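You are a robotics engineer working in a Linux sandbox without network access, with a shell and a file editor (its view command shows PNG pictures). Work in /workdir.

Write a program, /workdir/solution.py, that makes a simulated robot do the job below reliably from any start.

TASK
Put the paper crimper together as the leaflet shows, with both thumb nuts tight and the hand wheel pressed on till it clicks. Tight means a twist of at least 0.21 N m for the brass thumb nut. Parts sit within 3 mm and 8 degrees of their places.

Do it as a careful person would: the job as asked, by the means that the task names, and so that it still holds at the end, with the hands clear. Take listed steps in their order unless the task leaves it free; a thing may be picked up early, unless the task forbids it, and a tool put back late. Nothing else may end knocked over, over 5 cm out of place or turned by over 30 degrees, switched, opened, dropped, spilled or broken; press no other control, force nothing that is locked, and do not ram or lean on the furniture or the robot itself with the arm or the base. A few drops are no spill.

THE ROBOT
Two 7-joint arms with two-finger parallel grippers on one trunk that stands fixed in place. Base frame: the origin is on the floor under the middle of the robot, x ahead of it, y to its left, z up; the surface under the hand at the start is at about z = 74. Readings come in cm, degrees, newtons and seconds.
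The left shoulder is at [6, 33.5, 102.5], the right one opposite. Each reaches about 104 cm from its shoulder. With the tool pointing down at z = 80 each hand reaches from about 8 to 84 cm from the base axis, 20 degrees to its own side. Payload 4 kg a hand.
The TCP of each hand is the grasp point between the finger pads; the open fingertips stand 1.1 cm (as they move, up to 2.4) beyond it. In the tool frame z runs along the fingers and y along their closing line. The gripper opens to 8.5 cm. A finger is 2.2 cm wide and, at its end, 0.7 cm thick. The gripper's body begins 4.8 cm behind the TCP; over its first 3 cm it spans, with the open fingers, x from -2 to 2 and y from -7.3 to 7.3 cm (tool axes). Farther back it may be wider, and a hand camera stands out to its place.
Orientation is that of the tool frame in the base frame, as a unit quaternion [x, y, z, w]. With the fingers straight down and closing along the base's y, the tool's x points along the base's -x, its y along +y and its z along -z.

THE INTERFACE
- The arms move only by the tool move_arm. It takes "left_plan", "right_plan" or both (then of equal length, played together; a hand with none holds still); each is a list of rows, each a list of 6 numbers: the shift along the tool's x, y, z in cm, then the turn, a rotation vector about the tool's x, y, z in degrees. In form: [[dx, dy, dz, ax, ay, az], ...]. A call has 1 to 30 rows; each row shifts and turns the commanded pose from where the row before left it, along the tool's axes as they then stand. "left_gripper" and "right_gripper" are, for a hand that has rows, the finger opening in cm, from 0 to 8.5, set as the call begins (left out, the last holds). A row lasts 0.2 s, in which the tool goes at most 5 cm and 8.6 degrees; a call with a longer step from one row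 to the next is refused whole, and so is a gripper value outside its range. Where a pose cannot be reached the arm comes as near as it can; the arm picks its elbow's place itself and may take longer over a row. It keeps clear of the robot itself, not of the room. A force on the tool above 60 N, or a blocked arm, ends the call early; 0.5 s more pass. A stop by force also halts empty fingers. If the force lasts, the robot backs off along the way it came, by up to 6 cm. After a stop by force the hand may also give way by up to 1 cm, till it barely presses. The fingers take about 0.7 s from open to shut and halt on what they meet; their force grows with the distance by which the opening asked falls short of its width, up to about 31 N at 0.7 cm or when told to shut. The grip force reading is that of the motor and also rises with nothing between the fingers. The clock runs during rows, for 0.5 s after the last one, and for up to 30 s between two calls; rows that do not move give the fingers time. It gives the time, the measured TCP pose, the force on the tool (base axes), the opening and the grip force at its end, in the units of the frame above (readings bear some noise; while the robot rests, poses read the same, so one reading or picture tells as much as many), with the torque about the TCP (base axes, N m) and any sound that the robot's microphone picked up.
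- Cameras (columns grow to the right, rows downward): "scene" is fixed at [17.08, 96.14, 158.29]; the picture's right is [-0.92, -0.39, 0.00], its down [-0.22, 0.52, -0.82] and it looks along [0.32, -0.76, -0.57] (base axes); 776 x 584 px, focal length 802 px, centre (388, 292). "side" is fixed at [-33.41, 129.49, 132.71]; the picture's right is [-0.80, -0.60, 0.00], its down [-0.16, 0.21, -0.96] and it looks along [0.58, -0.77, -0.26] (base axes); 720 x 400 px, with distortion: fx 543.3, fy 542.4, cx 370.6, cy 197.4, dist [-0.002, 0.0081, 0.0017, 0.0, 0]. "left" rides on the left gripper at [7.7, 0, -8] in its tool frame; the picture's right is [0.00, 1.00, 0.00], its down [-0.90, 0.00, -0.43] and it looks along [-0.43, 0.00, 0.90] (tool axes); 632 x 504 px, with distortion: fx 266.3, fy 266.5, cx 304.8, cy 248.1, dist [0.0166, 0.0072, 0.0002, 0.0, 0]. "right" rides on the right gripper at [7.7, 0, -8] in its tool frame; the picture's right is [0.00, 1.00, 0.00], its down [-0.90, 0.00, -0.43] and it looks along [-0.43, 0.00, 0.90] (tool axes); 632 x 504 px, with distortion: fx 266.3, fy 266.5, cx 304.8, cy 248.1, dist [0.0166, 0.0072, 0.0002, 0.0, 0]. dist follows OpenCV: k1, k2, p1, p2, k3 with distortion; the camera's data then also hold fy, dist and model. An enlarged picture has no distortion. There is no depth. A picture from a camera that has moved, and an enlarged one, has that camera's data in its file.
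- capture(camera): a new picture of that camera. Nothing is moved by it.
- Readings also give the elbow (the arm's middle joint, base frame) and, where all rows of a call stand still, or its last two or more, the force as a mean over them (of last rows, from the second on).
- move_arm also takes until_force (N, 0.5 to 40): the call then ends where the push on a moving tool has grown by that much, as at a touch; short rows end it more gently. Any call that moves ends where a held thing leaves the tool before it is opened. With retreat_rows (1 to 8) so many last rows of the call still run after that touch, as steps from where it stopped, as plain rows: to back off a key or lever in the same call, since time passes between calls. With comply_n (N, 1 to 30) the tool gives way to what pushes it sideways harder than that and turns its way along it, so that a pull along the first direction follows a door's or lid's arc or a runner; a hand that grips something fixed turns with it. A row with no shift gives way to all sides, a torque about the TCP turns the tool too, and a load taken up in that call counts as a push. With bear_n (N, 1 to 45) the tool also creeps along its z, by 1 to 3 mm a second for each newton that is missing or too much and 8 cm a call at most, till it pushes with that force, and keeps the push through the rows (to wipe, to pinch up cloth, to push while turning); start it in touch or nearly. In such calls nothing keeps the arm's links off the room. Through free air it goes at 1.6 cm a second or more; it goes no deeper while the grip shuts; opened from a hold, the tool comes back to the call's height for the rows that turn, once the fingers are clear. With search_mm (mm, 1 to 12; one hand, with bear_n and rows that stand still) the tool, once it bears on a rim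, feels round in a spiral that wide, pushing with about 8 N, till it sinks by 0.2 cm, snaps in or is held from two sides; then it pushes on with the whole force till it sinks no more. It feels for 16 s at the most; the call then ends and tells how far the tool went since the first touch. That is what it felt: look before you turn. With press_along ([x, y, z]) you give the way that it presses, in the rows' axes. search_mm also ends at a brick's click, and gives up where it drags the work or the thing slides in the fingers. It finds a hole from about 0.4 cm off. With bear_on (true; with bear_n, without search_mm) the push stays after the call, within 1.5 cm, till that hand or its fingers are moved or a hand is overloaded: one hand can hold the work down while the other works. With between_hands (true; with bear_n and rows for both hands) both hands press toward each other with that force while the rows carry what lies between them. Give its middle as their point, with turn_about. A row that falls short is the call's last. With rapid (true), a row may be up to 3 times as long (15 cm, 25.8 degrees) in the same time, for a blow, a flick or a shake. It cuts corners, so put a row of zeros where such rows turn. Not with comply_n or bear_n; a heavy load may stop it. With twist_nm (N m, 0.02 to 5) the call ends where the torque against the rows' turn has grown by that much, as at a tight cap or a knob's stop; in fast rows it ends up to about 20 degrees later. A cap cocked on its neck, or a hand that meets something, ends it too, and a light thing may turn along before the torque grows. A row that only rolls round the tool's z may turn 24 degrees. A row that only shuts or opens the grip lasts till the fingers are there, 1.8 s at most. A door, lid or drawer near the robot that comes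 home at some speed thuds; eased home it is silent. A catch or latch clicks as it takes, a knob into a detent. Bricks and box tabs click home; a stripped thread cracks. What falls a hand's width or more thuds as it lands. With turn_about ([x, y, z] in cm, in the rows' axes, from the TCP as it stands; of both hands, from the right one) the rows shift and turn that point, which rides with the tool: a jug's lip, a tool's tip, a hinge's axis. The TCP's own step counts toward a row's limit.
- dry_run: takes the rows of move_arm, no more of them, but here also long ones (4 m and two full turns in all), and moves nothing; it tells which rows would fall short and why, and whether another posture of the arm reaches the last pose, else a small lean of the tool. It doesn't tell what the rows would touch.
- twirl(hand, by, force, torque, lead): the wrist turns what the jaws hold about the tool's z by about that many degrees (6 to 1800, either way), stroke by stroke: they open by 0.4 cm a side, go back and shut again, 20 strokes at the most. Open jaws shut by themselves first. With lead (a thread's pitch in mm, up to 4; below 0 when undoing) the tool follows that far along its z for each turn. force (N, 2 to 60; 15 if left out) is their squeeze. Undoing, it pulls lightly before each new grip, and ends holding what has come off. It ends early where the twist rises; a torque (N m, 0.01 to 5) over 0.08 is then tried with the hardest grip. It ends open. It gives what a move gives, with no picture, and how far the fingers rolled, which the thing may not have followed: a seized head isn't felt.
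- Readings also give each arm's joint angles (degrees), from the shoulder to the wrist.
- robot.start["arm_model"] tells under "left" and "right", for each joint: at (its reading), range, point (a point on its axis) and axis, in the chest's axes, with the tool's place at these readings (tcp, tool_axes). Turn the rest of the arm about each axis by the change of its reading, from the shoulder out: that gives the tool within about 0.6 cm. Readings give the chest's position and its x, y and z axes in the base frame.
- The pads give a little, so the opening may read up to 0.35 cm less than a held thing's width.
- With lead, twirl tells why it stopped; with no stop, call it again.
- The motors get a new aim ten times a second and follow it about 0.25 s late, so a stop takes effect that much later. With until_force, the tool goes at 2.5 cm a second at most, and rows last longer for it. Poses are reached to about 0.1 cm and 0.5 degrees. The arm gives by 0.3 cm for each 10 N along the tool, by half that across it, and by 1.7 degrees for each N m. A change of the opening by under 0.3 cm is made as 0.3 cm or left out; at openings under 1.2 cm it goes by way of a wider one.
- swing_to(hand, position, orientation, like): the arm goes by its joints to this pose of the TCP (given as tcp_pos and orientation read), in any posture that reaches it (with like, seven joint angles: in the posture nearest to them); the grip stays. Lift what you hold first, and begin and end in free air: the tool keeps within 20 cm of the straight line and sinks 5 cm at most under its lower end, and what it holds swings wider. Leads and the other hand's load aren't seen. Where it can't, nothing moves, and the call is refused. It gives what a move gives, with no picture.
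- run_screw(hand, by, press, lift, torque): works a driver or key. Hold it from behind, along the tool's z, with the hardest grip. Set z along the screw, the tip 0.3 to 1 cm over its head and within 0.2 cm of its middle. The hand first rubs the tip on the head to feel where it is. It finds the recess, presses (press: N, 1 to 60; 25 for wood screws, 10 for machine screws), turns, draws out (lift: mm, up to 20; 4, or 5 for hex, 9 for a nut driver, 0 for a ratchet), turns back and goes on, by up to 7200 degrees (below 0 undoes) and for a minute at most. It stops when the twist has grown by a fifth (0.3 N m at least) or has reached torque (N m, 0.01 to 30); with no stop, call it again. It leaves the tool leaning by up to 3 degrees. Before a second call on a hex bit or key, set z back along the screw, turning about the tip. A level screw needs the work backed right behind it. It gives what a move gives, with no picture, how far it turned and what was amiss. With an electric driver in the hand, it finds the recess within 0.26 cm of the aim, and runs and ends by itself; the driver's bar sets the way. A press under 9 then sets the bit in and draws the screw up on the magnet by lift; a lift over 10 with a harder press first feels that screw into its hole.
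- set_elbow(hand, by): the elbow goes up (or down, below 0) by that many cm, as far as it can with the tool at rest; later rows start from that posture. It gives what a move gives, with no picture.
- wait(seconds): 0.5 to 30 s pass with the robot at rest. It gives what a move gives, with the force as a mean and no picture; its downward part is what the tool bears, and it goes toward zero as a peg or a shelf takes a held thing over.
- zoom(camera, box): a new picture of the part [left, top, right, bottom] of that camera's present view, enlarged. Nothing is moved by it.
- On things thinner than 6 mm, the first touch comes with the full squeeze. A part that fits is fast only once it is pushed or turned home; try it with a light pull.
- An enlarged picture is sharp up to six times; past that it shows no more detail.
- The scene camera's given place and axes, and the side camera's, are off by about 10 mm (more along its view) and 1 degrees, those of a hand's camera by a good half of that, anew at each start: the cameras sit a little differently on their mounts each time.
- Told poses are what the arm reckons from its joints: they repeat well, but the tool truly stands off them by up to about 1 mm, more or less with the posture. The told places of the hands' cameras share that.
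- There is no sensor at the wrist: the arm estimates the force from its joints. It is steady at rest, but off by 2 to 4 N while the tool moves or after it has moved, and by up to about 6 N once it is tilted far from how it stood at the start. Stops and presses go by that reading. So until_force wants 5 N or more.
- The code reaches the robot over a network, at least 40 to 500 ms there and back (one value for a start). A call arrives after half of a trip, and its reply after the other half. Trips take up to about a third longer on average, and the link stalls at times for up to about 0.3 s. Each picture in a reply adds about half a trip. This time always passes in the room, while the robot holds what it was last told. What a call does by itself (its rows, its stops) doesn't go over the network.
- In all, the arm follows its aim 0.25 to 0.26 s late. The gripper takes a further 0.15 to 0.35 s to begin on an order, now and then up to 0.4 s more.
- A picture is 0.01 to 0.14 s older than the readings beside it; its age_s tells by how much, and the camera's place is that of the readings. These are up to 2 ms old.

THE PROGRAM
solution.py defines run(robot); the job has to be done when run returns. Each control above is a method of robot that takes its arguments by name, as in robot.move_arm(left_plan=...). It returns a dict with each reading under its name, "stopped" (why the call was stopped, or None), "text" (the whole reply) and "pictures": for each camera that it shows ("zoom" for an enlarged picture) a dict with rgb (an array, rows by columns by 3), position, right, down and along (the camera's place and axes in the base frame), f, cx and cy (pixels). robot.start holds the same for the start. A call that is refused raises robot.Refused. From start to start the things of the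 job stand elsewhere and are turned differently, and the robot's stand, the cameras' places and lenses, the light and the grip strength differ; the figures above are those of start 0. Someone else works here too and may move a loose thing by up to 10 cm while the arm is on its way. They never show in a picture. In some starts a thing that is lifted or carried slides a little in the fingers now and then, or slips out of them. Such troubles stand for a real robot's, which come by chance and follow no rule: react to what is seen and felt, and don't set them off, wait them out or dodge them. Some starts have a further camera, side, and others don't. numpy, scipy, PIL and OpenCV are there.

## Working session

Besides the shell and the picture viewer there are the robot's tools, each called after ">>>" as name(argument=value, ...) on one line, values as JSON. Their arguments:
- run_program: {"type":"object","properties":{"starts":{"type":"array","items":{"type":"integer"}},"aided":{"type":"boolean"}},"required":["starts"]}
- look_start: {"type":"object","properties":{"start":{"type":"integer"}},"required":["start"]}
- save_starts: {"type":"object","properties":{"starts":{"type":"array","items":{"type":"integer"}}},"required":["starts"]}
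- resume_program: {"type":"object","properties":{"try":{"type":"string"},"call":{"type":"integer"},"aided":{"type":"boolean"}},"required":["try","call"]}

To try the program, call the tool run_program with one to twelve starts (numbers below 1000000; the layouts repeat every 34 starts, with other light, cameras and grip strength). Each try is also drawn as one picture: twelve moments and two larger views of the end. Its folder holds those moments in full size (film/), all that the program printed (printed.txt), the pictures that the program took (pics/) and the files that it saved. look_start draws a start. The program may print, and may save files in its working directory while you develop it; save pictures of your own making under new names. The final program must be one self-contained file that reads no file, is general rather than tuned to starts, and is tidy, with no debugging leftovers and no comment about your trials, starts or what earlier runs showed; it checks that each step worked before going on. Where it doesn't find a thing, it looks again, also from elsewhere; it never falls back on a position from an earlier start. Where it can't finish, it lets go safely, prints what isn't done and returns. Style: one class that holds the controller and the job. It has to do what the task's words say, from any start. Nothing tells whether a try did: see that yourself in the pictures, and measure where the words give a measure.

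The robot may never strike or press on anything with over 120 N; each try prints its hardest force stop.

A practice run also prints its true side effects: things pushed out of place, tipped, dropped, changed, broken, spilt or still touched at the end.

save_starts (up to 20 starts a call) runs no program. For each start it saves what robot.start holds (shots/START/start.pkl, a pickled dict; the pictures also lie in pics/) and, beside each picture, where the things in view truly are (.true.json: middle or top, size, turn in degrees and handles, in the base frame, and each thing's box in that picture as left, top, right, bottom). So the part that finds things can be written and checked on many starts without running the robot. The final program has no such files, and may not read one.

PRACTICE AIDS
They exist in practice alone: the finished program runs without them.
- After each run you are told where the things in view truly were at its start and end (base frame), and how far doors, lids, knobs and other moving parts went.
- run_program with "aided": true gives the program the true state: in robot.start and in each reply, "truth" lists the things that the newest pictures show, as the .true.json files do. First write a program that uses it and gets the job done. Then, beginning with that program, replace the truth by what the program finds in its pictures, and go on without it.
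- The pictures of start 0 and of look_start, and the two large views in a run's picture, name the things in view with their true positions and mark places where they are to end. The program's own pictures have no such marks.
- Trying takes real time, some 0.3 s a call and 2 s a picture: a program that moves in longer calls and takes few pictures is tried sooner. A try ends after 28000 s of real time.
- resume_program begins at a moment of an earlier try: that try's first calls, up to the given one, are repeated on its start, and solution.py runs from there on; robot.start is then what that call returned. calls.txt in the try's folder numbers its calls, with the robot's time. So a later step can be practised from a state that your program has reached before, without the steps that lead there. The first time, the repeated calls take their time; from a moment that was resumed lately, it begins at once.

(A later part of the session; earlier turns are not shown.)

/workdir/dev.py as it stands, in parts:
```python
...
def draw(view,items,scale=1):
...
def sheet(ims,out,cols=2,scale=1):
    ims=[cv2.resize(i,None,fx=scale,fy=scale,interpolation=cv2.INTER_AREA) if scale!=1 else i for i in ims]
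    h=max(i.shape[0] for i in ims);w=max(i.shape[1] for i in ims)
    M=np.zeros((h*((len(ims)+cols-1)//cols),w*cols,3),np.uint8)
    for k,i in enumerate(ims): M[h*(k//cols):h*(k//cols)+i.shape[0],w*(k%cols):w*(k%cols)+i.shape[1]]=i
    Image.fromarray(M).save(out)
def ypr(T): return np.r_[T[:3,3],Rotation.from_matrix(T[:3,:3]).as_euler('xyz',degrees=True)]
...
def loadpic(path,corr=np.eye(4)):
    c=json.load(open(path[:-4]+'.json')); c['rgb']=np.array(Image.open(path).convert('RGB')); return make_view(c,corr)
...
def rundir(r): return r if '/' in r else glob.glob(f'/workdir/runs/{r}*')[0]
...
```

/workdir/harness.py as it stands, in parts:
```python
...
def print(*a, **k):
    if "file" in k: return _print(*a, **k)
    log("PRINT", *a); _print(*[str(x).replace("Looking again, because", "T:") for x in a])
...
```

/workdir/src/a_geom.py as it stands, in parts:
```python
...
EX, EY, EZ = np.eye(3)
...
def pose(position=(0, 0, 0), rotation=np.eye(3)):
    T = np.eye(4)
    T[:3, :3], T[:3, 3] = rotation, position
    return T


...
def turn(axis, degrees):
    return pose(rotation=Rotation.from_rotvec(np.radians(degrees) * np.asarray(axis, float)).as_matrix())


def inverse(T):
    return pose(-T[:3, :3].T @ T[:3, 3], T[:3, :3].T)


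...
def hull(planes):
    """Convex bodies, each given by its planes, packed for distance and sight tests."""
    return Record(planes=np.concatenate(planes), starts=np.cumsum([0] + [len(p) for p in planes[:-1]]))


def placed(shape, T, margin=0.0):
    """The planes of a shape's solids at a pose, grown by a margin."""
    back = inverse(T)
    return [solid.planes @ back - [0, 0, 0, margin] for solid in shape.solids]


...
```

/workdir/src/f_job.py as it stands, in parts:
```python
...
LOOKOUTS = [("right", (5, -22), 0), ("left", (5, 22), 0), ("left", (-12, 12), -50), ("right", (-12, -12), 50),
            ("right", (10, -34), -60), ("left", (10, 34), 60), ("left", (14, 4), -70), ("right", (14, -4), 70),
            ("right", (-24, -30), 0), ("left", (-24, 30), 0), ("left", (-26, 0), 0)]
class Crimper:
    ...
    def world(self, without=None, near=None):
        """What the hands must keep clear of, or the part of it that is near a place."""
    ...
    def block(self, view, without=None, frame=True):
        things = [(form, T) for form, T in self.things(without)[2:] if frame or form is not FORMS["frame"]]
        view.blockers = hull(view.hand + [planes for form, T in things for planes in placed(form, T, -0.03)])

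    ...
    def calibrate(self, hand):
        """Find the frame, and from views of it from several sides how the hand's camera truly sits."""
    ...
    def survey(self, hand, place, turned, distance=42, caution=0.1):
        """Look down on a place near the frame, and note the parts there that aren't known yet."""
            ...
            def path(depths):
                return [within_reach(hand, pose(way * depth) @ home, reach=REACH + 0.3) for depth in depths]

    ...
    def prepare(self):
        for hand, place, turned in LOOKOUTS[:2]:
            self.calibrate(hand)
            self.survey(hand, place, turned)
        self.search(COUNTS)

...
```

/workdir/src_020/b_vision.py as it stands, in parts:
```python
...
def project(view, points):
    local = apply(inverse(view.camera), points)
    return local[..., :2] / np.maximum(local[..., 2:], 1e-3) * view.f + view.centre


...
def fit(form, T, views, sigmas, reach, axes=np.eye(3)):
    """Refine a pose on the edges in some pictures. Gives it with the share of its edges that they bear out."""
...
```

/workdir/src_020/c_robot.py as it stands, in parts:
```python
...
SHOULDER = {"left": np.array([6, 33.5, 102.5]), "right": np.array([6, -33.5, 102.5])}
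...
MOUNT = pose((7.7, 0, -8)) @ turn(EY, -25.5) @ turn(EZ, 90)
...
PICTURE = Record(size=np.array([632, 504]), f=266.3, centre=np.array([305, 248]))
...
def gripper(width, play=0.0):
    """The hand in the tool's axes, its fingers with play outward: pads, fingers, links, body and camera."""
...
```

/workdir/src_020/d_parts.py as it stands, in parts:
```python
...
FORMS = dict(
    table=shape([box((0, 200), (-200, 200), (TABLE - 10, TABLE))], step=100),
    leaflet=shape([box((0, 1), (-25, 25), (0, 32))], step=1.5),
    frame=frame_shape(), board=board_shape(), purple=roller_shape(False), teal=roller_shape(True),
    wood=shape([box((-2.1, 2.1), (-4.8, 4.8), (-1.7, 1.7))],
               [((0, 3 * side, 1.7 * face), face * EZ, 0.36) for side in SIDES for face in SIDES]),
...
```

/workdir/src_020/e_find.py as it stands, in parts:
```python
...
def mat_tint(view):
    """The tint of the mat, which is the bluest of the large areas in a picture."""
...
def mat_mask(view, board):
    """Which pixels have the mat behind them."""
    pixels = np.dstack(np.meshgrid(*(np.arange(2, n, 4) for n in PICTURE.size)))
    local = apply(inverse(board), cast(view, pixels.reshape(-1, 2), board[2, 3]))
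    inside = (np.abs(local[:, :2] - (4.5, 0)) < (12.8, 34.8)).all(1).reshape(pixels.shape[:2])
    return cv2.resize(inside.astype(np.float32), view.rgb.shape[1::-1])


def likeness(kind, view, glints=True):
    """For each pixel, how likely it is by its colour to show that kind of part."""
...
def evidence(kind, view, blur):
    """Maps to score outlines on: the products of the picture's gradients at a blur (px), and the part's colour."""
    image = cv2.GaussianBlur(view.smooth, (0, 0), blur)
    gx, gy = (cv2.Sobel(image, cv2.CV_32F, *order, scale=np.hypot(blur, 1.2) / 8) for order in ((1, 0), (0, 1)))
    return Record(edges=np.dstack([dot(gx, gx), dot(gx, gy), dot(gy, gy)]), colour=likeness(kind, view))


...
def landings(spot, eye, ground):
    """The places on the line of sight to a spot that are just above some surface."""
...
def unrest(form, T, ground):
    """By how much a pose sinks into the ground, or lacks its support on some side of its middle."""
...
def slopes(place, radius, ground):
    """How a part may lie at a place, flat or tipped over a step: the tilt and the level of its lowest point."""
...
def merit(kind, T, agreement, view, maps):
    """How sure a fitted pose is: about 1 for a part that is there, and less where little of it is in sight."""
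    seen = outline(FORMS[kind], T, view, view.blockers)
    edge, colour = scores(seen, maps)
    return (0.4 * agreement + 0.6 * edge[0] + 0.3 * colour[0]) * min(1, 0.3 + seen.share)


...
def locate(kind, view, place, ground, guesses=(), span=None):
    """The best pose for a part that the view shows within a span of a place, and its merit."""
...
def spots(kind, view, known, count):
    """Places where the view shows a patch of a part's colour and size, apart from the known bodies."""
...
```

>>> run_program(starts=[106,107,108,109,110,111,114,115,116,118,119,120])

```text
start 106: the program ran to its end; ended at 959 s after 306 calls; force stops 0; side effects: none; picture: runs/020_start106/film.png
truly, at the start (base frame, cm): wooden feed block middle [59.1, 27.3, 76.5], turned 179.0 degrees; wooden feed block middle [58.4, -17.5, 76.4], turned -146.0 degrees; purple crimping roller middle [83.8, 27.0, 76.7], turned -2.0 degrees; teal crimping roller middle [83.8, -20.1, 76.7], turned 3.0 degrees; bearing block middle [70.1, 27.8, 75.9], turned -49.0 degrees; bearing block middle [69.4, 41.5, 75.1], turned 11.0 degrees; bearing block middle [75.6, 40.5, 75.6], turned 95.0 degrees; bearing block middle [60.2, 20.5, 75.9], turned -73.0 degrees; crimper bridge middle [76.5, 27.0, 76.3], turned -90.0 degrees; brass thumb nut middle [64.5, -27.5, 75.6], turned 45.0 degrees; brass thumb nut middle [69.5, -28.5, 75.6], turned 104.0 degrees; red hand wheel middle [75.0, -27.4, 77.1], turned 0.0 degrees; crimper frame middle [69.5, 3.5, 80.4], turned -90.0 degrees
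truly, at the end (base frame, cm): wooden feed block middle [64.1, 3.5, 78.0], turned 90.0 degrees; wooden feed block middle [75.0, 3.5, 78.0], turned 90.0 degrees; purple crimping roller middle [69.6, 3.5, 78.3], turned 180.0 degrees; teal crimping roller middle [69.5, 2.3, 81.4], turned 1.0 degrees; bearing block middle [69.6, 10.9, 79.8], turned 90.0 degrees; bearing block middle [69.5, -3.9, 82.9], turned -90.0 degrees; bearing block middle [69.5, 10.8, 82.9], turned 90.0 degrees; bearing block middle [69.5, -3.9, 79.8], turned -90.0 degrees; crimper bridge middle [69.6, 3.5, 84.4], turned -90.0 degrees; brass thumb nut middle [71.0, -3.2, 85.6], turned 17.0 degrees; brass thumb nut middle [68.0, 10.2, 85.6], turned -12.0 degrees; red hand wheel middle [69.5, -6.9, 81.4], turned 0.0 degrees
The crimper is put together.

start 107: the program ran to its end; ended at 896 s after 273 calls; force stops 0; side effects: none; picture: runs/020_start107/film.png
truly, at the start (base frame, cm): wooden feed block middle [49.7, 8.3, 76.6], turned -161.0 degrees; wooden feed block middle [50.4, -24.2, 76.6], turned 28.0 degrees; purple crimping roller middle [73.8, 17.0, 76.7], turned -4.0 degrees; teal crimping roller middle [73.8, -30.1, 76.7], turned 1.0 degrees; bearing block middle [67.7, 30.1, 75.7], turned 93.0 degrees; bearing block middle [59.4, 7.6, 75.9], turned -70.0 degrees; bearing block middle [57.0, 18.5, 75.9], turned -94.0 degrees; bearing block middle [63.1, 32.1, 75.1], turned 170.0 degrees; crimper bridge middle [66.5, 17.0, 76.3], turned -90.0 degrees; brass thumb nut middle [66.5, -32.9, 75.6], turned -18.0 degrees; brass thumb nut middle [48.4, -35.8, 74.7], turned 1.0 degrees; red hand wheel middle [65.0, -37.4, 77.1], turned 0.0 degrees; crimper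 frame middle [59.5, -6.5, 80.4], turned -90.0 degrees; crimper project board middle [64.0, -6.5, 75.7], turned -90.0 degrees
truly, at the end (base frame, cm): wooden feed block middle [54.0, -6.4, 78.0], turned -90.0 degrees; wooden feed block middle [65.1, -6.5, 78.0], turned 90.0 degrees; purple crimping roller middle [59.6, -6.6, 78.3], turned 0.0 degrees; teal crimping roller middle [59.5, -7.8, 81.4], turned 0.0 degrees; bearing block middle [59.5, -13.9, 79.8], turned -90.0 degrees; bearing block middle [59.5, -13.9, 82.9], turned -90.0 degrees; bearing block middle [59.6, 0.9, 79.8], turned 90.0 degrees; bearing block middle [59.5, 0.8, 82.9], turned 90.0 degrees; crimper bridge middle [59.5, -6.6, 84.4], turned 89.0 degrees; brass thumb nut middle [58.0, 0.2, 85.6], turned -74.0 degrees; brass thumb nut middle [61.0, -13.2, 85.6], turned 11.0 degrees; red hand wheel middle [59.5, -17.0, 81.4], turned 0.0 degrees
The crimper is put together.

start 108: the program ran to its end; ended at 922 s after 258 calls; force stops 0; side effects: none; picture: runs/020_start108/film.png
truly, at the start (base frame, cm): wooden feed block middle [57.1, 22.2, 76.6], turned -4.0 degrees; wooden feed block middle [62.2, -34.3, 76.6], turned 77.0 degrees; purple crimping roller middle [78.8, 22.0, 76.7], turned -3.0 degrees; teal crimping roller middle [78.8, -25.1, 76.7], turned 2.0 degrees; bearing block middle [52.9, 10.8, 75.0], turned 2.0 degrees; bearing block middle [63.9, 12.8, 75.9], turned -105.0 degrees; bearing block middle [64.8, 20.7, 75.9], turned 90.0 degrees; bearing block middle [57.3, 36.8, 75.0], turned -131.0 degrees; crimper bridge middle [71.5, 22.0, 76.3], turned -90.0 degrees; brass thumb nut middle [59.9, -18.8, 75.6], turned -153.0 degrees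; brass thumb nut middle [53.1, -16.9, 74.7], turned 24.0 degrees; red hand wheel middle [70.0, -32.4, 77.1], turned 0.0 degrees; crimper frame middle [64.5, -1.5, 80.4], turned -90.0 degrees; crimper project board middle [69.0, -1.5, 75.7], turned -90.0 degrees
truly, at the end (base frame, cm): wooden feed block middle [59.1, -1.5, 78.0], turned -90.0 degrees; wooden feed block middle [70.1, -1.5, 78.0], turned 90.0 degrees; purple crimping roller middle [64.5, -1.4, 78.3], turned 0.0 degrees; teal crimping roller middle [64.6, -2.4, 81.4], turned 1.0 degrees; bearing block middle [64.6, -8.9, 79.8], turned -90.0 degrees; bearing block middle [64.6, 5.9, 82.9], turned 90.0 degrees; bearing block middle [64.6, 6.0, 79.8], turned 90.0 degrees; bearing block middle [64.6, -8.8, 82.9], turned -90.0 degrees; crimper bridge middle [64.5, -1.4, 84.4], turned 90.0 degrees; brass thumb nut middle [66.1, -8.2, 85.6], turned -77.0 degrees; brass thumb nut middle [63.0, 5.2, 85.6], turned -44.0 degrees; red hand wheel middle [64.6, -11.6, 81.4], turned 0.0 degrees
The crimper is put together.

start 109: the program ran to its end; ended at 881 s after 270 calls; force stops 0; side effects: none; picture: runs/020_start109/film.png
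truly, at the start (base frame, cm): wooden feed block middle [61.0, 14.4, 76.6], turned 180.0 degrees; wooden feed block middle [53.8, -33.2, 76.4], turned 141.0 degrees; purple crimping roller middle [78.8, 17.0, 76.7], turned -5.0 degrees; teal crimping roller middle [78.8, -30.1, 76.7], turned 1.0 degrees; bearing block middle [56.1, 27.2, 75.9], turned -25.0 degrees; bearing block middle [63.3, 20.0, 75.9], turned -105.0 degrees; bearing block middle [71.4, 32.2, 75.0], turned 176.0 degrees; bearing block middle [63.1, 28.8, 75.9], turned -28.0 degrees; crimper bridge middle [71.5, 17.0, 76.3], turned -90.0 degrees; brass thumb nut middle [73.8, -30.6, 75.6], turned -93.0 degrees; brass thumb nut middle [66.8, -20.3, 75.6], turned -49.0 degrees; red hand wheel middle [70.0, -37.4, 77.1], turned 0.0 degrees; crimper frame middle [64.5, -6.5, 80.4], turned -90.0 degrees; crimper project board middle [69.0, -6.5, 75.7], turned -90.0 degrees
truly, at the end (base frame, cm): wooden feed block middle [70.0, -6.5, 78.0], turned -90.0 degrees; wooden feed block middle [59.1, -6.4, 78.0], turned -90.0 degrees; purple crimping roller middle [64.5, -6.5, 78.3], turned 179.0 degrees; teal crimping roller middle [64.5, -7.6, 81.4], turned 179.0 degrees; bearing block middle [64.5, -13.9, 82.9], turned -90.0 degrees; bearing block middle [64.6, -13.8, 79.8], turned -90.0 degrees; bearing block middle [64.6, 1.0, 79.8], turned 90.0 degrees; bearing block middle [64.5, 0.8, 82.9], turned 90.0 degrees; crimper bridge middle [64.6, -6.5, 84.4], turned -90.0 degrees; brass thumb nut middle [63.0, 0.2, 85.6], turned -102.0 degrees; brass thumb nut middle [66.1, -13.2, 85.6], turned -14.0 degrees; red hand wheel middle [64.5, -16.8, 81.4], turned -180.0 degrees
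The crimper is put together.

start 110: the program ran to its end; ended at 924 s after 275 calls; force stops 0; side effects: none; picture: runs/020_start110/film.png
truly, at the start (base frame, cm): wooden feed block middle [49.6, 19.5, 76.6], turned 161.0 degrees; wooden feed block middle [53.6, -32.8, 76.6], turned 25.0 degrees; purple crimping roller middle [73.8, 22.0, 76.7], turned -1.0 degrees; teal crimping roller middle [73.8, -25.1, 76.7], turned 4.0 degrees; bearing block middle [52.6, 28.9, 75.9], turned -97.0 degrees; bearing block middle [48.7, 11.3, 75.4], turned -110.0 degrees; bearing block middle [59.4, 22.2, 75.9], turned -140.0 degrees; bearing block middle [55.6, -15.9, 75.9], turned 99.0 degrees; crimper bridge middle [66.5, 22.0, 76.3], turned -90.0 degrees; brass thumb nut middle [60.8, -20.3, 75.6], turned 32.0 degrees; brass thumb nut middle [53.1, -25.9, 75.6], turned 12.0 degrees; red hand wheel middle [65.0, -32.4, 77.1], turned 0.0 degrees; crimper frame middle [59.5, -1.5, 80.4], turned -90.0 degrees; crimper project board middle [64.0, -1.5, 75.7], turned -90.0 degrees
truly, at the end (base frame, cm): wooden feed block middle [54.1, -1.5, 78.0], turned -91.0 degrees; wooden feed block middle [65.1, -1.5, 78.0], turned 90.0 degrees; purple crimping roller middle [59.6, -1.6, 78.3], turned 0.0 degrees; teal crimping roller middle [59.5, -2.4, 81.4], turned 0.0 degrees; bearing block middle [59.5, -8.9, 79.8], turned -90.0 degrees; bearing block middle [59.5, -8.9, 82.9], turned -90.0 degrees; bearing block middle [59.5, 5.9, 82.9], turned 90.0 degrees; bearing block middle [59.6, 5.9, 79.8], turned 90.0 degrees; crimper bridge middle [59.6, -1.6, 84.4], turned 90.0 degrees; brass thumb nut middle [61.0, -8.2, 85.6], turned 13.0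 degrees; brass thumb nut middle [58.0, 5.2, 85.6], turned -12.0 degrees; red hand wheel middle [59.5, -11.6, 81.4], turned 0.0 degrees
The crimper is put together.

start 111: the program ran to its end; ended at 1064 s after 357 calls; force stops 0; side effects: none; picture: runs/020_start111/film.png
truly, at the start (base frame, cm): wooden feed block middle [57.9, 26.4, 76.3], turned -123.0 degrees; wooden feed block middle [62.0, -14.0, 76.6], turned -144.0 degrees; purple crimping roller middle [83.8, 27.0, 76.7], turned -5.0 degrees; teal crimping roller middle [83.8, -20.1, 76.7], turned 0.0 degrees; bearing block middle [61.3, 37.4, 75.9], turned -21.0 degrees; bearing block middle [67.5, 37.8, 75.9], turned -147.0 degrees; bearing block middle [69.8, 25.7, 75.9], turned 90.0 degrees; bearing block middle [67.2, 16.6, 75.9], turned 41.0 degrees; crimper bridge middle [76.5, 27.0, 76.3], turned -90.0 degrees; brass thumb nut middle [58.3, 17.8, 74.7], turned 73.0 degrees; brass thumb nut middle [61.4, -25.5, 75.6], turned -173.0 degrees; red hand wheel middle [75.0, -27.4, 77.1], turned 0.0 degrees; crimper frame middle [69.5, 3.5, 80.4], turned -90.0 degrees; crimper project board middle [74.0, 3.5, 75.7], turned -90.0 degrees
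truly, at the end (base frame, cm): wooden feed block middle [64.0, 3.5, 78.0], turned 90.0 degrees; wooden feed block middle [75.1, 3.6, 78.0], turned 90.0 degrees; purple crimping roller middle [69.6, 3.5, 78.3], turned 180.0 degrees; teal crimping roller middle [69.5, 2.5, 81.4], turned 0.0 degrees; bearing block middle [69.6, -3.8, 79.8], turned -90.0 degrees; bearing block middle [69.5, 10.9, 82.9], turned 90.0 degrees; bearing block middle [69.6, 10.9, 79.8], turned 90.0 degrees; bearing block middle [69.5, -3.9, 82.9], turned -90.0 degrees; crimper bridge middle [69.5, 3.6, 84.4], turned 90.0 degrees; brass thumb nut middle [68.0, 10.2, 85.6], turned -14.0 degrees; brass thumb nut middle [71.1, -3.2, 85.6], turned -105.0 degrees; red hand wheel middle [69.5, -6.7, 81.4], turned -180.0 degrees
Looking again, because the wood has left the fingers
Looking again, because the purple has left the fingers
The crimper is put together.

start 114: the program ran to its end; ended at 888 s after 260 calls; force stops 0; side effects: none; picture: runs/020_start114/film.png
truly, at the start (base frame, cm): wooden feed block middle [49.7, 17.8, 76.6], turned -99.0 degrees; wooden feed block middle [53.7, -18.5, 76.6], turned -35.0 degrees; purple crimping roller middle [68.8, 22.0, 76.7], turned -5.0 degrees; teal crimping roller middle [68.8, -25.1, 76.7], turned 1.0 degrees; bearing block middle [47.8, 29.9, 75.9], turned 80.0 degrees; bearing block middle [74.3, 28.5, 75.5], turned 34.0 degrees; bearing block middle [56.0, 27.2, 75.9], turned 73.0 degrees; bearing block middle [42.9, -12.1, 75.0], turned -10.0 degrees; crimper bridge middle [61.5, 22.0, 76.3], turned -90.0 degrees; brass thumb nut middle [49.5, -30.4, 75.6], turned -166.0 degrees; brass thumb nut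 middle [60.7, -38.8, 74.9], turned 28.0 degrees; red hand wheel middle [60.0, -32.4, 77.1], turned 0.0 degrees; crimper frame middle [54.5, -1.5, 80.4], turned -90.0 degrees; crimper project board middle [59.0, -1.5, 75.7], turned -90.0 degrees; crimper leaflet middle [86.9, -5.0, 87.3], turned -88.0 degrees
truly, at the end (base frame, cm): wooden feed block middle [60.0, -1.5, 78.0], turned 90.0 degrees; wooden feed block middle [49.0, -1.4, 78.0], turned 90.0 degrees; purple crimping roller middle [54.5, -1.4, 78.3], turned 6.0 degrees; teal crimping roller middle [54.5, -2.4, 81.4], turned 176.0 degrees; bearing block middle [54.5, -8.8, 79.8], turned -90.0 degrees; bearing block middle [54.5, 5.9, 82.9], turned 90.0 degrees; bearing block middle [54.5, 5.9, 79.8], turned 90.0 degrees; bearing block middle [54.5, -8.8, 82.9], turned -90.0 degrees; crimper bridge middle [54.6, -1.5, 84.4], turned 90.0 degrees; brass thumb nut middle [56.0, -8.2, 85.6], turned 163.0 degrees; brass thumb nut middle [53.0, 5.2, 85.6], turned 108.0 degrees; red hand wheel middle [54.5, -11.6, 81.4], turned 0.0 degrees
The crimper is put together.

start 115: the program ran to its end; ended at 952 s after 325 calls; force stops 0; side effects: none; picture: runs/020_start115/film.png
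truly, at the start (base frame, cm): wooden feed block middle [54.6, 13.7, 76.6], turned 16.0 degrees; wooden feed block middle [56.2, -23.0, 76.6], turned -166.0 degrees; purple crimping roller middle [78.8, 22.0, 76.7], turned -1.0 degrees; teal crimping roller middle [78.8, -25.1, 76.7], turned 4.0 degrees; bearing block middle [67.9, 36.7, 75.1], turned 12.0 degrees; bearing block middle [57.2, 35.3, 75.6], turned 68.0 degrees; bearing block middle [64.0, 17.7, 75.9], turned 105.0 degrees; bearing block middle [64.8, 12.4, 75.9], turned -90.0 degrees; crimper bridge middle [71.5, 22.0, 76.3], turned -90.0 degrees; brass thumb nut middle [72.4, -24.6, 75.6], turned 26.0 degrees; brass thumb nut middle [61.5, -30.0, 75.6], turned -4.0 degrees; red hand wheel middle [70.0, -32.4, 77.1], turned 0.0 degrees; crimper frame middle [64.5, -1.5, 80.4], turned -90.0 degrees
truly, at the end (base frame, cm): wooden feed block middle [70.0, -1.5, 78.0], turned -91.0 degrees; wooden feed block middle [59.0, -1.4, 78.0], turned -90.0 degrees; purple crimping roller middle [64.5, -1.4, 78.3], turned 178.0 degrees; teal crimping roller middle [64.5, -2.8, 81.4], turned 178.0 degrees; bearing block middle [64.5, -8.9, 82.9], turned -90.0 degrees; bearing block middle [64.5, -8.9, 79.8], turned -90.0 degrees; bearing block middle [64.5, 6.0, 79.8], turned 90.0 degrees; bearing block middle [64.5, 5.9, 82.9], turned 90.0 degrees; crimper bridge middle [64.4, -1.5, 84.4], turned -90.0 degrees; brass thumb nut middle [66.0, -8.2, 85.6], turned -14.0 degrees; brass thumb nut middle [63.0, 5.2, 85.6], turned -44.0 degrees; red hand wheel middle [64.5, -12.0, 81.4], turned 0.0 degrees
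Looking again, because the left arm can't get clear
Looking again, because the left arm can't get clear
Looking again, because it found no way there; nothing moved
Looking again, because it found no way there; nothing moved
Looking again, because it found no way there; nothing moved
Looking again, because it found no way there; nothing moved
The crimper is put together.

start 116: the program ran to its end; ended at 984 s after 286 calls; force stops 0; side effects: none; picture: runs/020_start116/film.png
truly, at the start (base frame, cm): wooden feed block middle [58.8, 20.3, 76.4], turned 28.0 degrees; wooden feed block middle [60.3, -10.0, 76.6], turned -170.0 degrees; purple crimping roller middle [83.8, 27.0, 76.7], turned -5.0 degrees; teal crimping roller middle [83.8, -20.1, 76.7], turned 0.0 degrees; bearing block middle [75.8, 38.7, 75.9], turned 30.0 degrees; bearing block middle [68.6, 19.9, 75.9], turned 163.0 degrees; bearing block middle [69.8, 25.7, 75.9], turned 90.0 degrees; bearing block middle [58.9, 30.4, 75.4], turned 108.0 degrees; crimper bridge middle [76.5, 27.0, 76.3], turned -90.0 degrees; brass thumb nut middle [61.2, -22.1, 75.6], turned -96.0 degrees; brass thumb nut middle [68.6, -34.3, 74.7], turned 142.0 degrees; red hand wheel middle [75.0, -27.4, 77.1], turned 0.0 degrees; crimper frame middle [69.5, 3.5, 80.4], turned -90.0 degrees; crimper project board middle [74.0, 3.5, 75.7], turned -90.0 degrees
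truly, at the end (base frame, cm): wooden feed block middle [64.1, 3.5, 78.0], turned -90.0 degrees; wooden feed block middle [75.0, 3.5, 78.0], turned 90.0 degrees; purple crimping roller middle [69.6, 3.5, 78.3], turned 180.0 degrees; teal crimping roller middle [69.5, 2.3, 81.4], turned 0.0 degrees; bearing block middle [69.5, 10.9, 82.9], turned 90.0 degrees; bearing block middle [69.5, -3.9, 79.8], turned -90.0 degrees; bearing block middle [69.6, 11.0, 79.8], turned 90.0 degrees; bearing block middle [69.5, -3.8, 82.9], turned -90.0 degrees; crimper bridge middle [69.5, 3.5, 84.4], turned -90.0 degrees; brass thumb nut middle [68.0, 10.2, 85.6], turned -104.0 degrees; brass thumb nut middle [71.0, -3.2, 85.6], turned 73.0 degrees; red hand wheel middle [69.5, -6.9, 81.4], turned 0.0 degrees
The crimper is put together.

start 118: the program ran to its end; ended at 914 s after 291 calls; force stops 0; side effects: none; picture: runs/020_start118/film.png
truly, at the start (base frame, cm): wooden feed block middle [49.4, 25.3, 76.5], turned 144.0 degrees; wooden feed block middle [53.3, -17.2, 76.6], turned -111.0 degrees; purple crimping roller middle [73.8, 27.0, 76.7], turned -1.0 degrees; teal crimping roller middle [73.8, -20.1, 76.7], turned 3.0 degrees; bearing block middle [62.4, 39.3, 75.9], turned -154.0 degrees; bearing block middle [59.3, 32.5, 75.9], turned -139.0 degrees; bearing block middle [59.8, 25.7, 75.9], turned 90.0 degrees; bearing block middle [47.8, 34.3, 75.3], turned -41.0 degrees; crimper bridge middle [66.5, 27.0, 76.3], turned -90.0 degrees; brass thumb nut middle [67.5, -31.9, 75.6], turned 18.0 degrees; brass thumb nut middle [52.2, -28.5, 75.6], turned 135.0 degrees; red hand wheel middle [65.0, -27.4, 77.1], turned 0.0 degrees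; crimper frame middle [59.5, 3.5, 80.4], turned -90.0 degrees; crimper project board middle [64.0, 3.5, 75.7], turned -90.0 degrees
truly, at the end (base frame, cm): wooden feed block middle [65.1, 3.5, 78.0], turned -90.0 degrees; wooden feed block middle [54.1, 3.6, 78.0], turned -90.0 degrees; purple crimping roller middle [59.5, 3.4, 78.3], turned 0.0 degrees; teal crimping roller middle [59.5, 2.5, 81.4], turned 1.0 degrees; bearing block middle [59.6, 10.9, 82.9], turned 90.0 degrees; bearing block middle [59.5, -3.9, 79.8], turned -90.0 degrees; bearing block middle [59.6, 10.9, 79.8], turned 90.0 degrees; bearing block middle [59.5, -3.8, 82.9], turned -90.0 degrees; crimper bridge middle [59.6, 3.5, 84.4], turned 90.0 degrees; brass thumb nut middle [58.0, 10.2, 85.6], turned 109.0 degrees; brass thumb nut middle [61.0, -3.2, 85.6], turned 162.0 degrees; red hand wheel middle [59.5, -6.7, 81.4], turned 0.0 degrees
Looking again, because the nut has left the fingers
The crimper is put together.

start 119: the program ran to its end; ended at 884 s after 259 calls; force stops 0; side effects: none; picture: runs/020_start119/film.png
truly, at the start (base frame, cm): wooden feed block middle [48.4, 21.9, 76.4], turned 44.0 degrees; wooden feed block middle [63.9, -20.1, 76.6], turned 91.0 degrees; purple crimping roller middle [73.8, 27.0, 76.7], turned -4.0 degrees; teal crimping roller middle [73.8, -20.1, 76.7], turned 2.0 degrees; bearing block middle [80.0, 34.4, 75.0], turned -101.0 degrees; bearing block middle [54.2, 33.9, 75.9], turned 23.0 degrees; bearing block middle [65.8, 39.3, 75.9], turned -126.0 degrees; bearing block middle [55.4, 39.5, 75.9], turned -72.0 degrees; crimper bridge middle [66.5, 27.0, 76.3], turned -90.0 degrees; brass thumb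 nut middle [54.2, -27.2, 75.6], turned 128.0 degrees; brass thumb nut middle [48.1, -15.9, 74.7], turned -79.0 degrees; red hand wheel middle [65.0, -27.4, 77.1], turned 0.0 degrees; crimper frame middle [59.5, 3.5, 80.4], turned -90.0 degrees; crimper project board middle [64.0, 3.5, 75.7], turned -90.0 degrees
truly, at the end (base frame, cm): wooden feed block middle [65.1, 3.5, 78.0], turned 90.0 degrees; wooden feed block middle [54.1, 3.6, 78.0], turned 90.0 degrees; purple crimping roller middle [59.5, 3.5, 78.3], turned 148.0 degrees; teal crimping roller middle [59.5, 2.6, 81.4], turned 180.0 degrees; bearing block middle [59.5, -3.8, 82.9], turned -90.0 degrees; bearing block middle [59.5, 11.0, 79.8], turned 90.0 degrees; bearing block middle [59.5, -3.8, 79.8], turned -90.0 degrees; bearing block middle [59.6, 11.0, 82.9], turned 90.0 degrees; crimper bridge middle [59.6, 3.5, 84.4], turned 90.0 degrees; brass thumb nut middle [61.0, -3.2, 85.6], turned 75.0 degrees; brass thumb nut middle [58.0, 10.2, 85.6], turned -133.0 degrees; red hand wheel middle [59.5, -6.6, 81.4], turned -180.0 degrees
The crimper is put together.

start 120: the program ran to its end; ended at 8404 s after 2742 calls; force stops 0; side effects: none; picture: runs/020_start120/film.png
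truly, at the start (base frame, cm): wooden feed block middle [49.8, 35.6, 76.3], turned 176.0 degrees; wooden feed block middle [55.5, -36.3, 76.6], turned 18.0 degrees; purple crimping roller middle [73.8, 22.0, 76.7], turned -3.0 degrees; teal crimping roller middle [73.8, -25.1, 76.7], turned 2.0 degrees; bearing block middle [47.9, 17.2, 75.3], turned 46.0 degrees; bearing block middle [55.0, 27.6, 75.9], turned -149.0 degrees; bearing block middle [48.7, 23.9, 75.5], turned 130.0 degrees; bearing block middle [56.4, 19.1, 75.9], turned 123.0 degrees; crimper bridge middle [66.5, 22.0, 76.3], turned -90.0 degrees; brass thumb nut middle [48.9, -24.5, 74.9], turned -139.0 degrees; brass thumb nut middle [57.5, -24.8, 75.6], turned -47.0 degrees; red hand wheel middle [65.0, -32.4, 77.1], turned 0.0 degrees; crimper frame middle [59.5, -1.5, 80.4], turned -90.0 degrees; crimper project board middle [64.0, -1.5, 75.7], turned -90.0 degrees
truly, at the end (base frame, cm): wooden feed block middle [49.8, 35.6, 76.3], turned 176.0 degrees; wooden feed block middle [65.0, -1.4, 78.0], turned 90.0 degrees; purple crimping roller middle [73.8, 22.0, 76.7], turned -10.0 degrees; teal crimping roller middle [73.8, -25.1, 76.7], turned -4.0 degrees; bearing block middle [47.9, 17.2, 75.3], turned 46.0 degrees; bearing block middle [55.0, 27.6, 75.9], turned -149.0 degrees; bearing block middle [48.7, 23.9, 75.4], turned 130.0 degrees; bearing block middle [56.4, 19.1, 75.9], turned 123.0 degrees; crimper bridge middle [66.5, 22.0, 76.3], turned -90.0 degrees; brass thumb nut middle [48.9, -24.5, 74.9], turned -140.0 degrees; brass thumb nut middle [57.5, -24.8, 75.6], turned -47.0 degrees; red hand wheel middle [65.0, -32.4, 77.1], turned 0.0 degrees
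Looking again, because no front wooden block is found within reach
Looking again, because no front wooden block is found within reach
Looking again, because no front wooden block is found within reach
Looking again, because no front wooden block is found within reach
Looking again, because no front wooden block is found within reach
Looking again, because no front wooden block is found within reach
Looking again, because no front wooden block is found within reach
Looking again, because no front wooden block is found within reach
Looking again, because no front wooden block is found within reach
Looking again, because no front wooden block is found within reach
Looking again, because no front wooden block is found within reach
Looking again, because no front wooden block is found within reach
Looking again, because no front wooden block is found within reach
Looking again, because no front wooden block is found within reach
Looking again, because no front wooden block is found within reach
Looking again, because no front wooden block is found within reach
Looking again, because no front wooden block is found within reach
Looking again, because no front wooden block is found within reach
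Looking again, because no front wooden block is found within reach
Looking again, because no front wooden block is found within reach
Looking again, because no front wooden block is found within reach
Looking again, because no front wooden block is found within reach
Not fitted: front wooden block, purple roller, lower left bearing block, lower right bearing block, teal roller, upper left bearing block, upper right bearing block, bridge, left thumb nut, right thumb nut, hand wheel
```

```bash
cd /workdir; ls runs/020_start120 runs/020_start120/pics | head -40; head -50 runs/020_start120/calls.txt | cut -c1-200; cat dev.py
```

```text
runs/020_start120:
calls.txt
film
film.png
pics
printed.txt
solution.py

runs/020_start120/pics:
000_left.json
000_left.png
000_right.json
000_right.png
000_scene.json
000_scene.png
000_side.json
000_side.png
005_zoom.json
005_zoom.png
007_zoom.json
007_zoom.png
010_zoom.json
010_zoom.png
012_zoom.json
012_zoom.png
015_zoom.json
015_zoom.png
019_zoom.json
019_zoom.png
022_zoom.json
022_zoom.png
024_zoom.json
024_zoom.png
027_zoom.json
027_zoom.png
029_zoom.json
029_zoom.png
033_zoom.json
033_zoom.png
037_zoom.json
1 5.8 s move_arm
2 11.9 s move_arm
3 12.0 s zoom
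4 15.7 s move_arm
5 15.8 s zoom
6 19.9 s move_arm
7 20.0 s zoom
8 24.1 s move_arm
9 24.2 s zoom
10 28.7 s move_arm
11 28.8 s zoom
12 45.6 s move_arm
13 50.0 s move_arm
14 50.1 s zoom
15 55.6 s move_arm
16 55.7 s zoom
17 59.8 s move_arm
18 59.9 s zoom
19 64.0 s move_arm
20 64.1 s zoom
21 67.5 s move_arm
22 67.6 s zoom
23 77.1 s move_arm
24 80.1 s move_arm
25 80.2 s zoom
26 85.3 s move_arm
27 89.3 s move_arm
28 89.3 s zoom
29 93.7 s move_arm
30 93.8 s zoom
31 98.2 s move_arm
32 101.6 s move_arm
33 101.7 s zoom
34 106.8 s move_arm
35 106.9 s zoom
36 112.0 s move_arm
37 115.0 s move_arm
38 115.0 s zoom
39 123.2 s move_arm
40 123.3 s zoom
41 129.8 s move_arm
42 133.7 s move_arm
43 133.7 s zoom
44 139.9 s move_arm
45 139.9 s zoom
46 143.5 s move_arm
47 146.2 s move_arm
48 146.3 s zoom
49 150.9 s move_arm
50 151.0 s zoom
import sys,pickle,glob,json,os
import numpy as np
np.set_printoptions(precision=3,suppress=True,linewidth=200)
from PIL import Image
for _f in sorted(glob.glob('/workdir/src/*.py')): exec(compile(open(_f).read(),_f,'exec'))
def draw(view,items,scale=1):
    im=view.rgb.astype(np.uint8); im=cv2.resize(im,None,fx=scale,fy=scale,interpolation=cv2.INTER_CUBIC) if scale!=1 else im
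    for it in items:
        s=outline(it[0],it[1],view,it[2] if len(it)>2 else None)
        if len(s.points)<1: continue
        miss,cl,_=match_edges(view,s,0.06)
        ok=(np.abs(miss)<np.maximum(1.2,0.05*s.scale))&(cl>.25)
        for p,o in zip(s.pixels,ok): cv2.circle(im,tuple(np.round(((p+.5)*scale-.5)*16).astype(int)),20,(0,255,0) if o else (255,0,0),-1,cv2.LINE_AA,4)
    return im
def sheet(ims,out,cols=2,scale=1):
    ims=[cv2.resize(i,None,fx=scale,fy=scale,interpolation=cv2.INTER_AREA) if scale!=1 else i for i in ims]
    h=max(i.shape[0] for i in ims);w=max(i.shape[1] for i in ims)
    M=np.zeros((h*((len(ims)+cols-1)//cols),w*cols,3),np.uint8)
    for k,i in enumerate(ims): M[h*(k//cols):h*(k//cols)+i.shape[0],w*(k%cols):w*(k%cols)+i.shape[1]]=i
    Image.fromarray(M).save(out)
def ypr(T): return np.r_[T[:3,3],Rotation.from_matrix(T[:3,:3]).as_euler('xyz',degrees=True)]
def escore(form,T,view,bl=None):
    s=outline(form,T,view,bl)
    if len(s.points)<3: return np.zeros(0)
    g=np.linalg.norm(sample(view.smooth,s.pixels+s.normals)-sample(view.smooth,s.pixels-s.normals),axis=1)
    return np.sqrt(g)
def tune(make,D,free,views,Ts,rounds=4,span=0.25,sig=(1,1,1,5,5,5)):
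    for it in range(rounds):
        F=make(D)
        for i,v in enumerate(views): Ts[i],q=fit(F,Ts[i],[(v,None)],sig,0.3 if it<2 else .15)
        for k in free:
            xs=D[k]+np.linspace(-1,1,13)*span*(0.3 if k[0]=='r' else 1)
            sc=[]
            for x in xs:
                F=make({**D,k:x}); sc.append(np.concatenate([escore(F,T,v) for v,T in zip(views,Ts)]).mean())
            sc=np.convolve(np.pad(sc,1,'edge'),[.25,.5,.25],'valid'); D[k]=round(float(xs[np.argmax(sc)]),3)
        span*=0.6
        print(it,D,flush=True)
    F=make(D)
    for i,v in enumerate(views):
        Ts[i],q=fit(F,Ts[i],[(v,None)],sig,.15); print(ypr(Ts[i]),round(q,2))
    return F
def loadpic(path,corr=np.eye(4)):
    c=json.load(open(path[:-4]+'.json')); c['rgb']=np.array(Image.open(path).convert('RGB')); return make_view(c,corr)
class FakeRobot:
    Refused=KeyError
    def __init__(s,start,pic): s.start,s.pic=start,pic
    def zoom(s,**k): return {'pictures':{'zoom':s.pic}}
def rundir(r): return r if '/' in r else glob.glob(f'/workdir/runs/{r}*')[0]
def load_look(r,n):
    d=rundir(r); looks=sorted(glob.glob(d+'/look_*.pkl')); pics=sorted(glob.glob(d+'/pics/*_zoom.png'),key=lambda f:int(os.path.basename(f).split('_')[0]))[-len(looks):]
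    i=looks.index(f'{d}/look_{n:04d}.pkl'); snap,state,hand,a,k=pickle.load(open(looks[i],'rb'))
    c=json.load(open(pics[i][:-4]+'.json')); c['rgb']=np.array(Image.open(pics[i]).convert('RGB'))
    job=Crimper(FakeRobot(state,c)); job.__dict__.update({k:v for k,v in pickle.loads(snap).items() if k[0]!='_'})
    a=[next((p for p in job.parts if np.allclose(p.T,x.T)),None) if isinstance(x,Record) else x for x in a]
    job.args=a
    return job,hand,job.look(hand,*a,**k)
```

View /workdir/runs/020_start120/film.png

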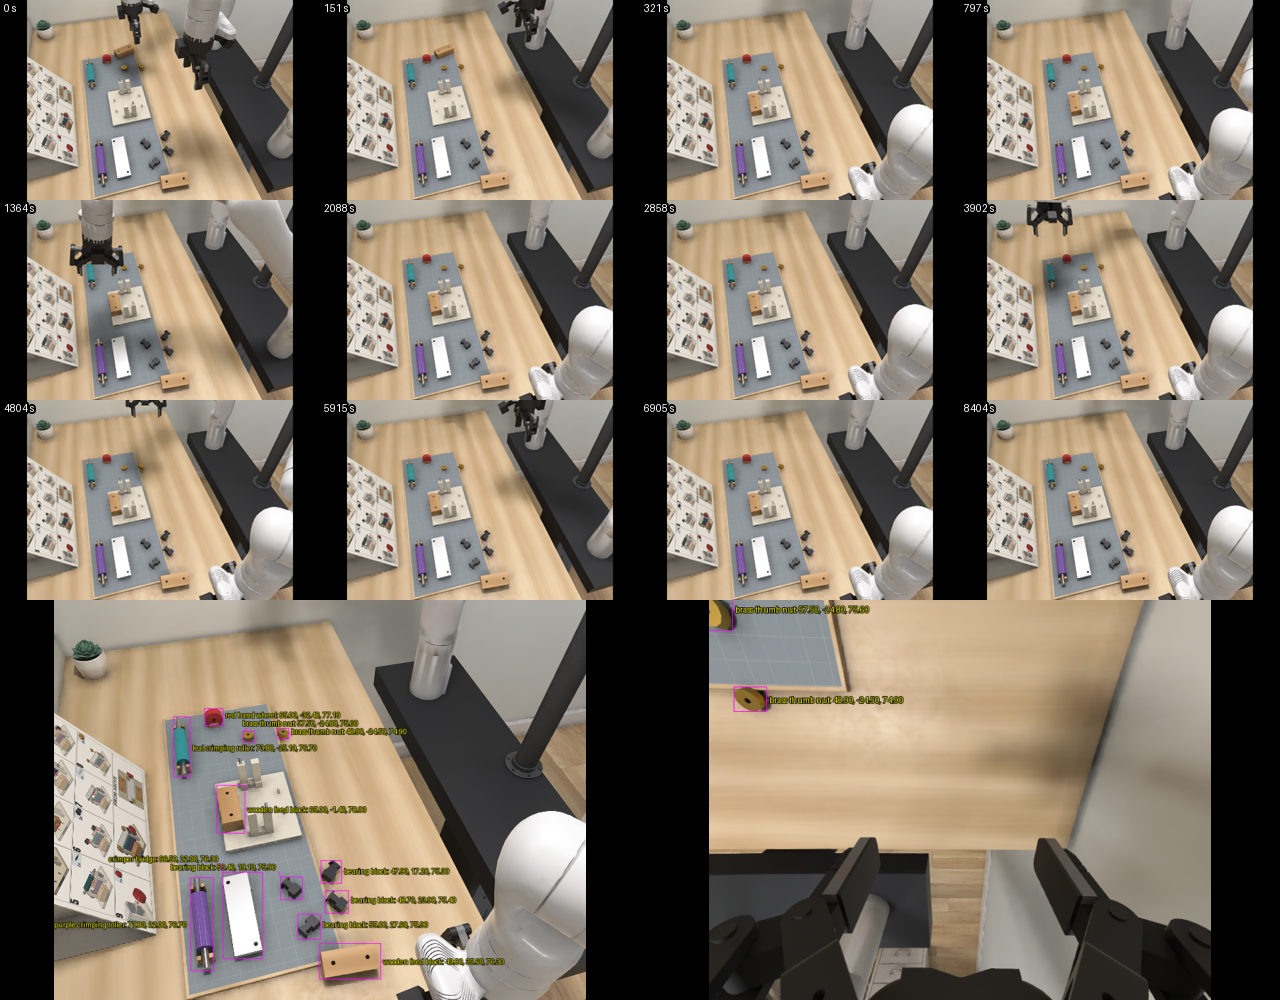

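```bash
cd /workdir && export OMP_NUM_THREADS=1 OPENBLAS_NUM_THREADS=1; cat > t26.py <<'E'
from dev import *
d='runs/020_start120/pics/'
pics=sorted(glob.glob(d+'*_zoom.png'),key=lambda f:int(os.path.basename(f).split('_')[0]))
board=pose((59.5,-1.5,74.9))
ims=[]
P=np.array([49.8,35.6,76.3])
for f in pics[:30]:
    v=loadpic(f); px=project(v,P)
    if not((px>30)&(px<PICTURE.size-30)).all(): continue
    v.mat=mat_tint(v); v.on_mat=mat_mask(v,board)
    L=likeness('wood',v)
    x,y=px.astype(int)
    print(os.path.basename(f),px,v.mat,(v.tint[y-3:y+4,x-3:x+4].mean((0,1))-v.mat),L[y-3:y+4,x-3:x+4].mean(), [np.round(s,1) for s in spots('wood',v,hull(placed(FORMS['frame'],board)),4)])
    ims+= [v.rgb.astype(np.uint8),np.dstack([L*255]*3).astype(np.uint8)]
sheet(ims[:8],'v/a.png',4,0.6)
E
python3 t26.py
```

```text
029_zoom.png [164.008 415.614] [ 0.07  -0.034  4.961] [ 0.265 -0.366  0.033] 0.93991375 [array([49.5, 36.1, 76. ])]
037_zoom.png [162.251 414.835] [ 0.071 -0.034  4.93 ] [ 0.267 -0.371  0.009] 0.9402169 [array([49.5, 36.1, 76. ])]
050_zoom.png [107.17  342.186] [ 0.07  -0.033  4.957] [ 0.296 -0.413 -0.135] 0.9287836 [array([49.2, 36.1, 76. ]), array([75.3, 38.2, 76. ]), array([84.9,  3.1, 76. ])]
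063_zoom.png [216.325  34.292] [ 0.128 -0.035  4.046] [ 0.207 -0.344  1.072] 0.08366562 [array([48.6, 35.5, 76. ])]
074_zoom.png [162.723 413.985] [ 0.07  -0.034  4.966] [ 0.267 -0.37   0.009] 0.9408635 [array([49.5, 36.1, 76. ])]
098_zoom.png [301.487 244.278] [ 0.08  -0.046  4.565] [ 0.293 -0.374  0.1  ] 0.9598406 [array([47.1, 36.4, 76. ]), array([54.9, 35.8, 76. ]), array([40.5, 36.1, 76. ])]
```

View /workdir/v/a.png

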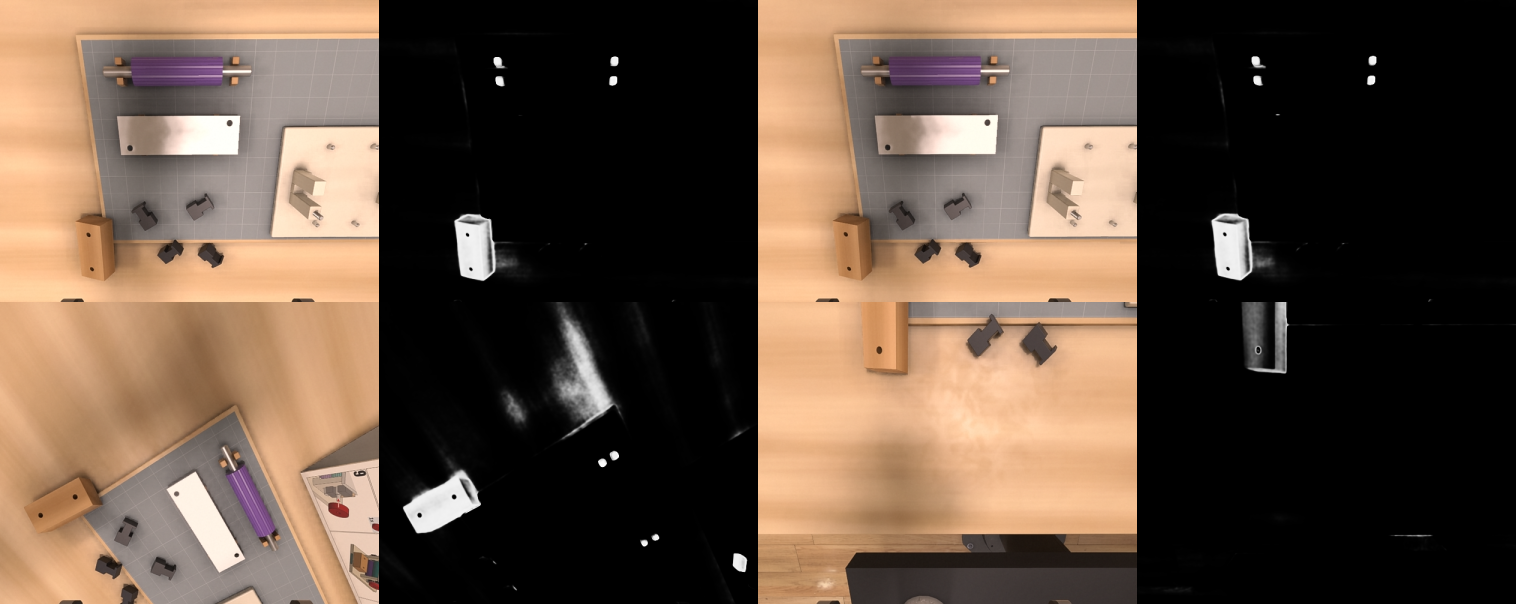

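```bash
cd /workdir && export OMP_NUM_THREADS=1 OPENBLAS_NUM_THREADS=1; cat > replay.py <<'E'
from dev import *
class Replay(Crimper):
    """Replays the pictures of a final-build run through prepare()."""
    def __init__(s,d):
        s.d=rundir(d); s.pics=sorted(glob.glob(s.d+'/pics/*_zoom.png'),key=lambda f:int(os.path.basename(f).split('_')[0])); s.i=0
        s.correction={h:np.eye(4) for h in SHOULDER}; s.mat={}; s.parked=set(); s.frame=s.board=s.held=None; s.lookouts=LOOKOUTS
        s.parts,s.filled,s.mishaps,s.decoys=[],[],[],[]
    def look_from(s,hand,*a,**k):
        f=s.pics[s.i]; s.i+=1
        view=loadpic(f,s.correction[hand]); view.mat=s.mat.setdefault(hand,mat_tint(view)); view.file=f
        view.hand=placed(gripper(8.5).in_sight,view.told@inverse(MOUNT),0.1)
        view.on_mat=0 if s.board is None else mat_mask(view,s.board); s.block(view); s.view=view
        return view
    def admit(s,kind,T,sure):
        print('  admit',os.path.basename(s.view.file),kind,ypr(T),round(sure,2)); super().admit(kind,T,sure)
E
cat > t27.py <<'E'
from replay import *
j=Replay('020_start120')
for hand,place,turned in LOOKOUTS[:2]:
    j.calibrate(hand); j.survey(hand,place,turned)
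print(ypr(j.frame))
v=j.view; spot=np.array([49.5,36.1,76]); ground=j.world(near=spot)
print(landings(spot,v.camera[:3,3],ground))
for place in landings(spot,v.camera[:3,3],ground):
    print([(ypr(T)[3:],l) for T,l in slopes(place,FORMS['wood'].radius,ground)])
    T,s=locate('wood',v,place,ground); print(ypr(T),s,unrest(FORMS['wood'],T,ground))
T2,a=fit(FORMS['wood'],pose((49.8,35.6,76.3))@turn(EZ,86),[v],(1,1,.2,8,8,8),.4)
print(ypr(T2),a,merit('wood',T2,a,v,evidence('wood',v,.5)),unrest(FORMS['wood'],T2,ground))
sheet([draw(v,[(FORMS['wood'],T),(FORMS['board'],j.board)],2)[500:,:700],draw(v,[(FORMS['wood'],T2)],2)[500:,:700]],'v/a.png')
E
python3 t27.py
```

```text
  admit 015_zoom.png teal [ 73.907 -23.937  76.644   0.683  -0.003   0.166] 0.9
  admit 015_zoom.png wheel [ 65.062 -32.402  77.001  -0.346  -0.003  -0.037] 0.99
  admit 015_zoom.png wood [ 55.558 -36.294  76.501  -0.08   -0.1   -71.494] 0.98
  admit 015_zoom.png wood [  67.426  -38.844   76.1    163.429   89.953 -106.478] 0.25
  admit 015_zoom.png wood [  51.01   -48.861   76.099 -152.003   89.987 -150.672] 0.12
  admit 015_zoom.png wood [ 63.99  -45.703  76.1     2.063  89.979   0.399] 0.15
  admit 015_zoom.png bearing [  65.722  -35.283   75.902 -128.803   89.98   144.027] 0.45
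  admit 015_zoom.png bearing [ 65.008 -29.124  76.651 -90.016   0.007  90.652] 0.25
  admit 015_zoom.png bearing [  62.751  -35.061   76.749  117.332   64.403 -152.381] 0.39
  admit 015_zoom.png bearing [  74.015  -31.329   78.05     0.003    0.019 -179.339] 0.4
  admit 015_zoom.png nut [ 49.004 -24.452  74.945  18.985  -8.182 -65.051] 1.1
  admit 015_zoom.png nut [ 57.523 -24.75   75.553  -0.079   0.05  -86.151] 1.1
  admit 029_zoom.png purple [73.959 22.149 76.634  0.146 -0.008  0.235] 0.91
  admit 029_zoom.png bridge [66.643 22.099 76.41   0.275  0.559  0.239] 1.06
  admit 029_zoom.png wood [ 50.059  36.088  76.102 159.001  89.703  65.062] 0.48
  admit 029_zoom.png bearing [ 55.059  27.661  75.742  -0.037   0.027 120.982] 1.02
  admit 029_zoom.png bearing [56.527 19.126 75.752 -0.077 -0.15  32.857] 1.01
  admit 029_zoom.png bearing [ 48.082  17.203  75.307   0.292 -28.626 -44.233] 0.81
  admit 029_zoom.png bearing [ 48.777  23.919  75.403 -18.908   0.748  40.614] 0.86
[59.61  -1.416 74.847 -0.004 -0.008  0.144]
[array([49.5, 36.1, 76. ])]
[(array([0., 0., 0.]), np.float64(74.0))]
[ 50.06   36.087  76.102 -20.855  89.702  65.208] 0.5768079518803968 0.4012166040001489
[49.897 35.714 76.344 -1.442 15.866 85.454] 0.9635338350137075 1.0523971023841183 0.03731456224586935
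```

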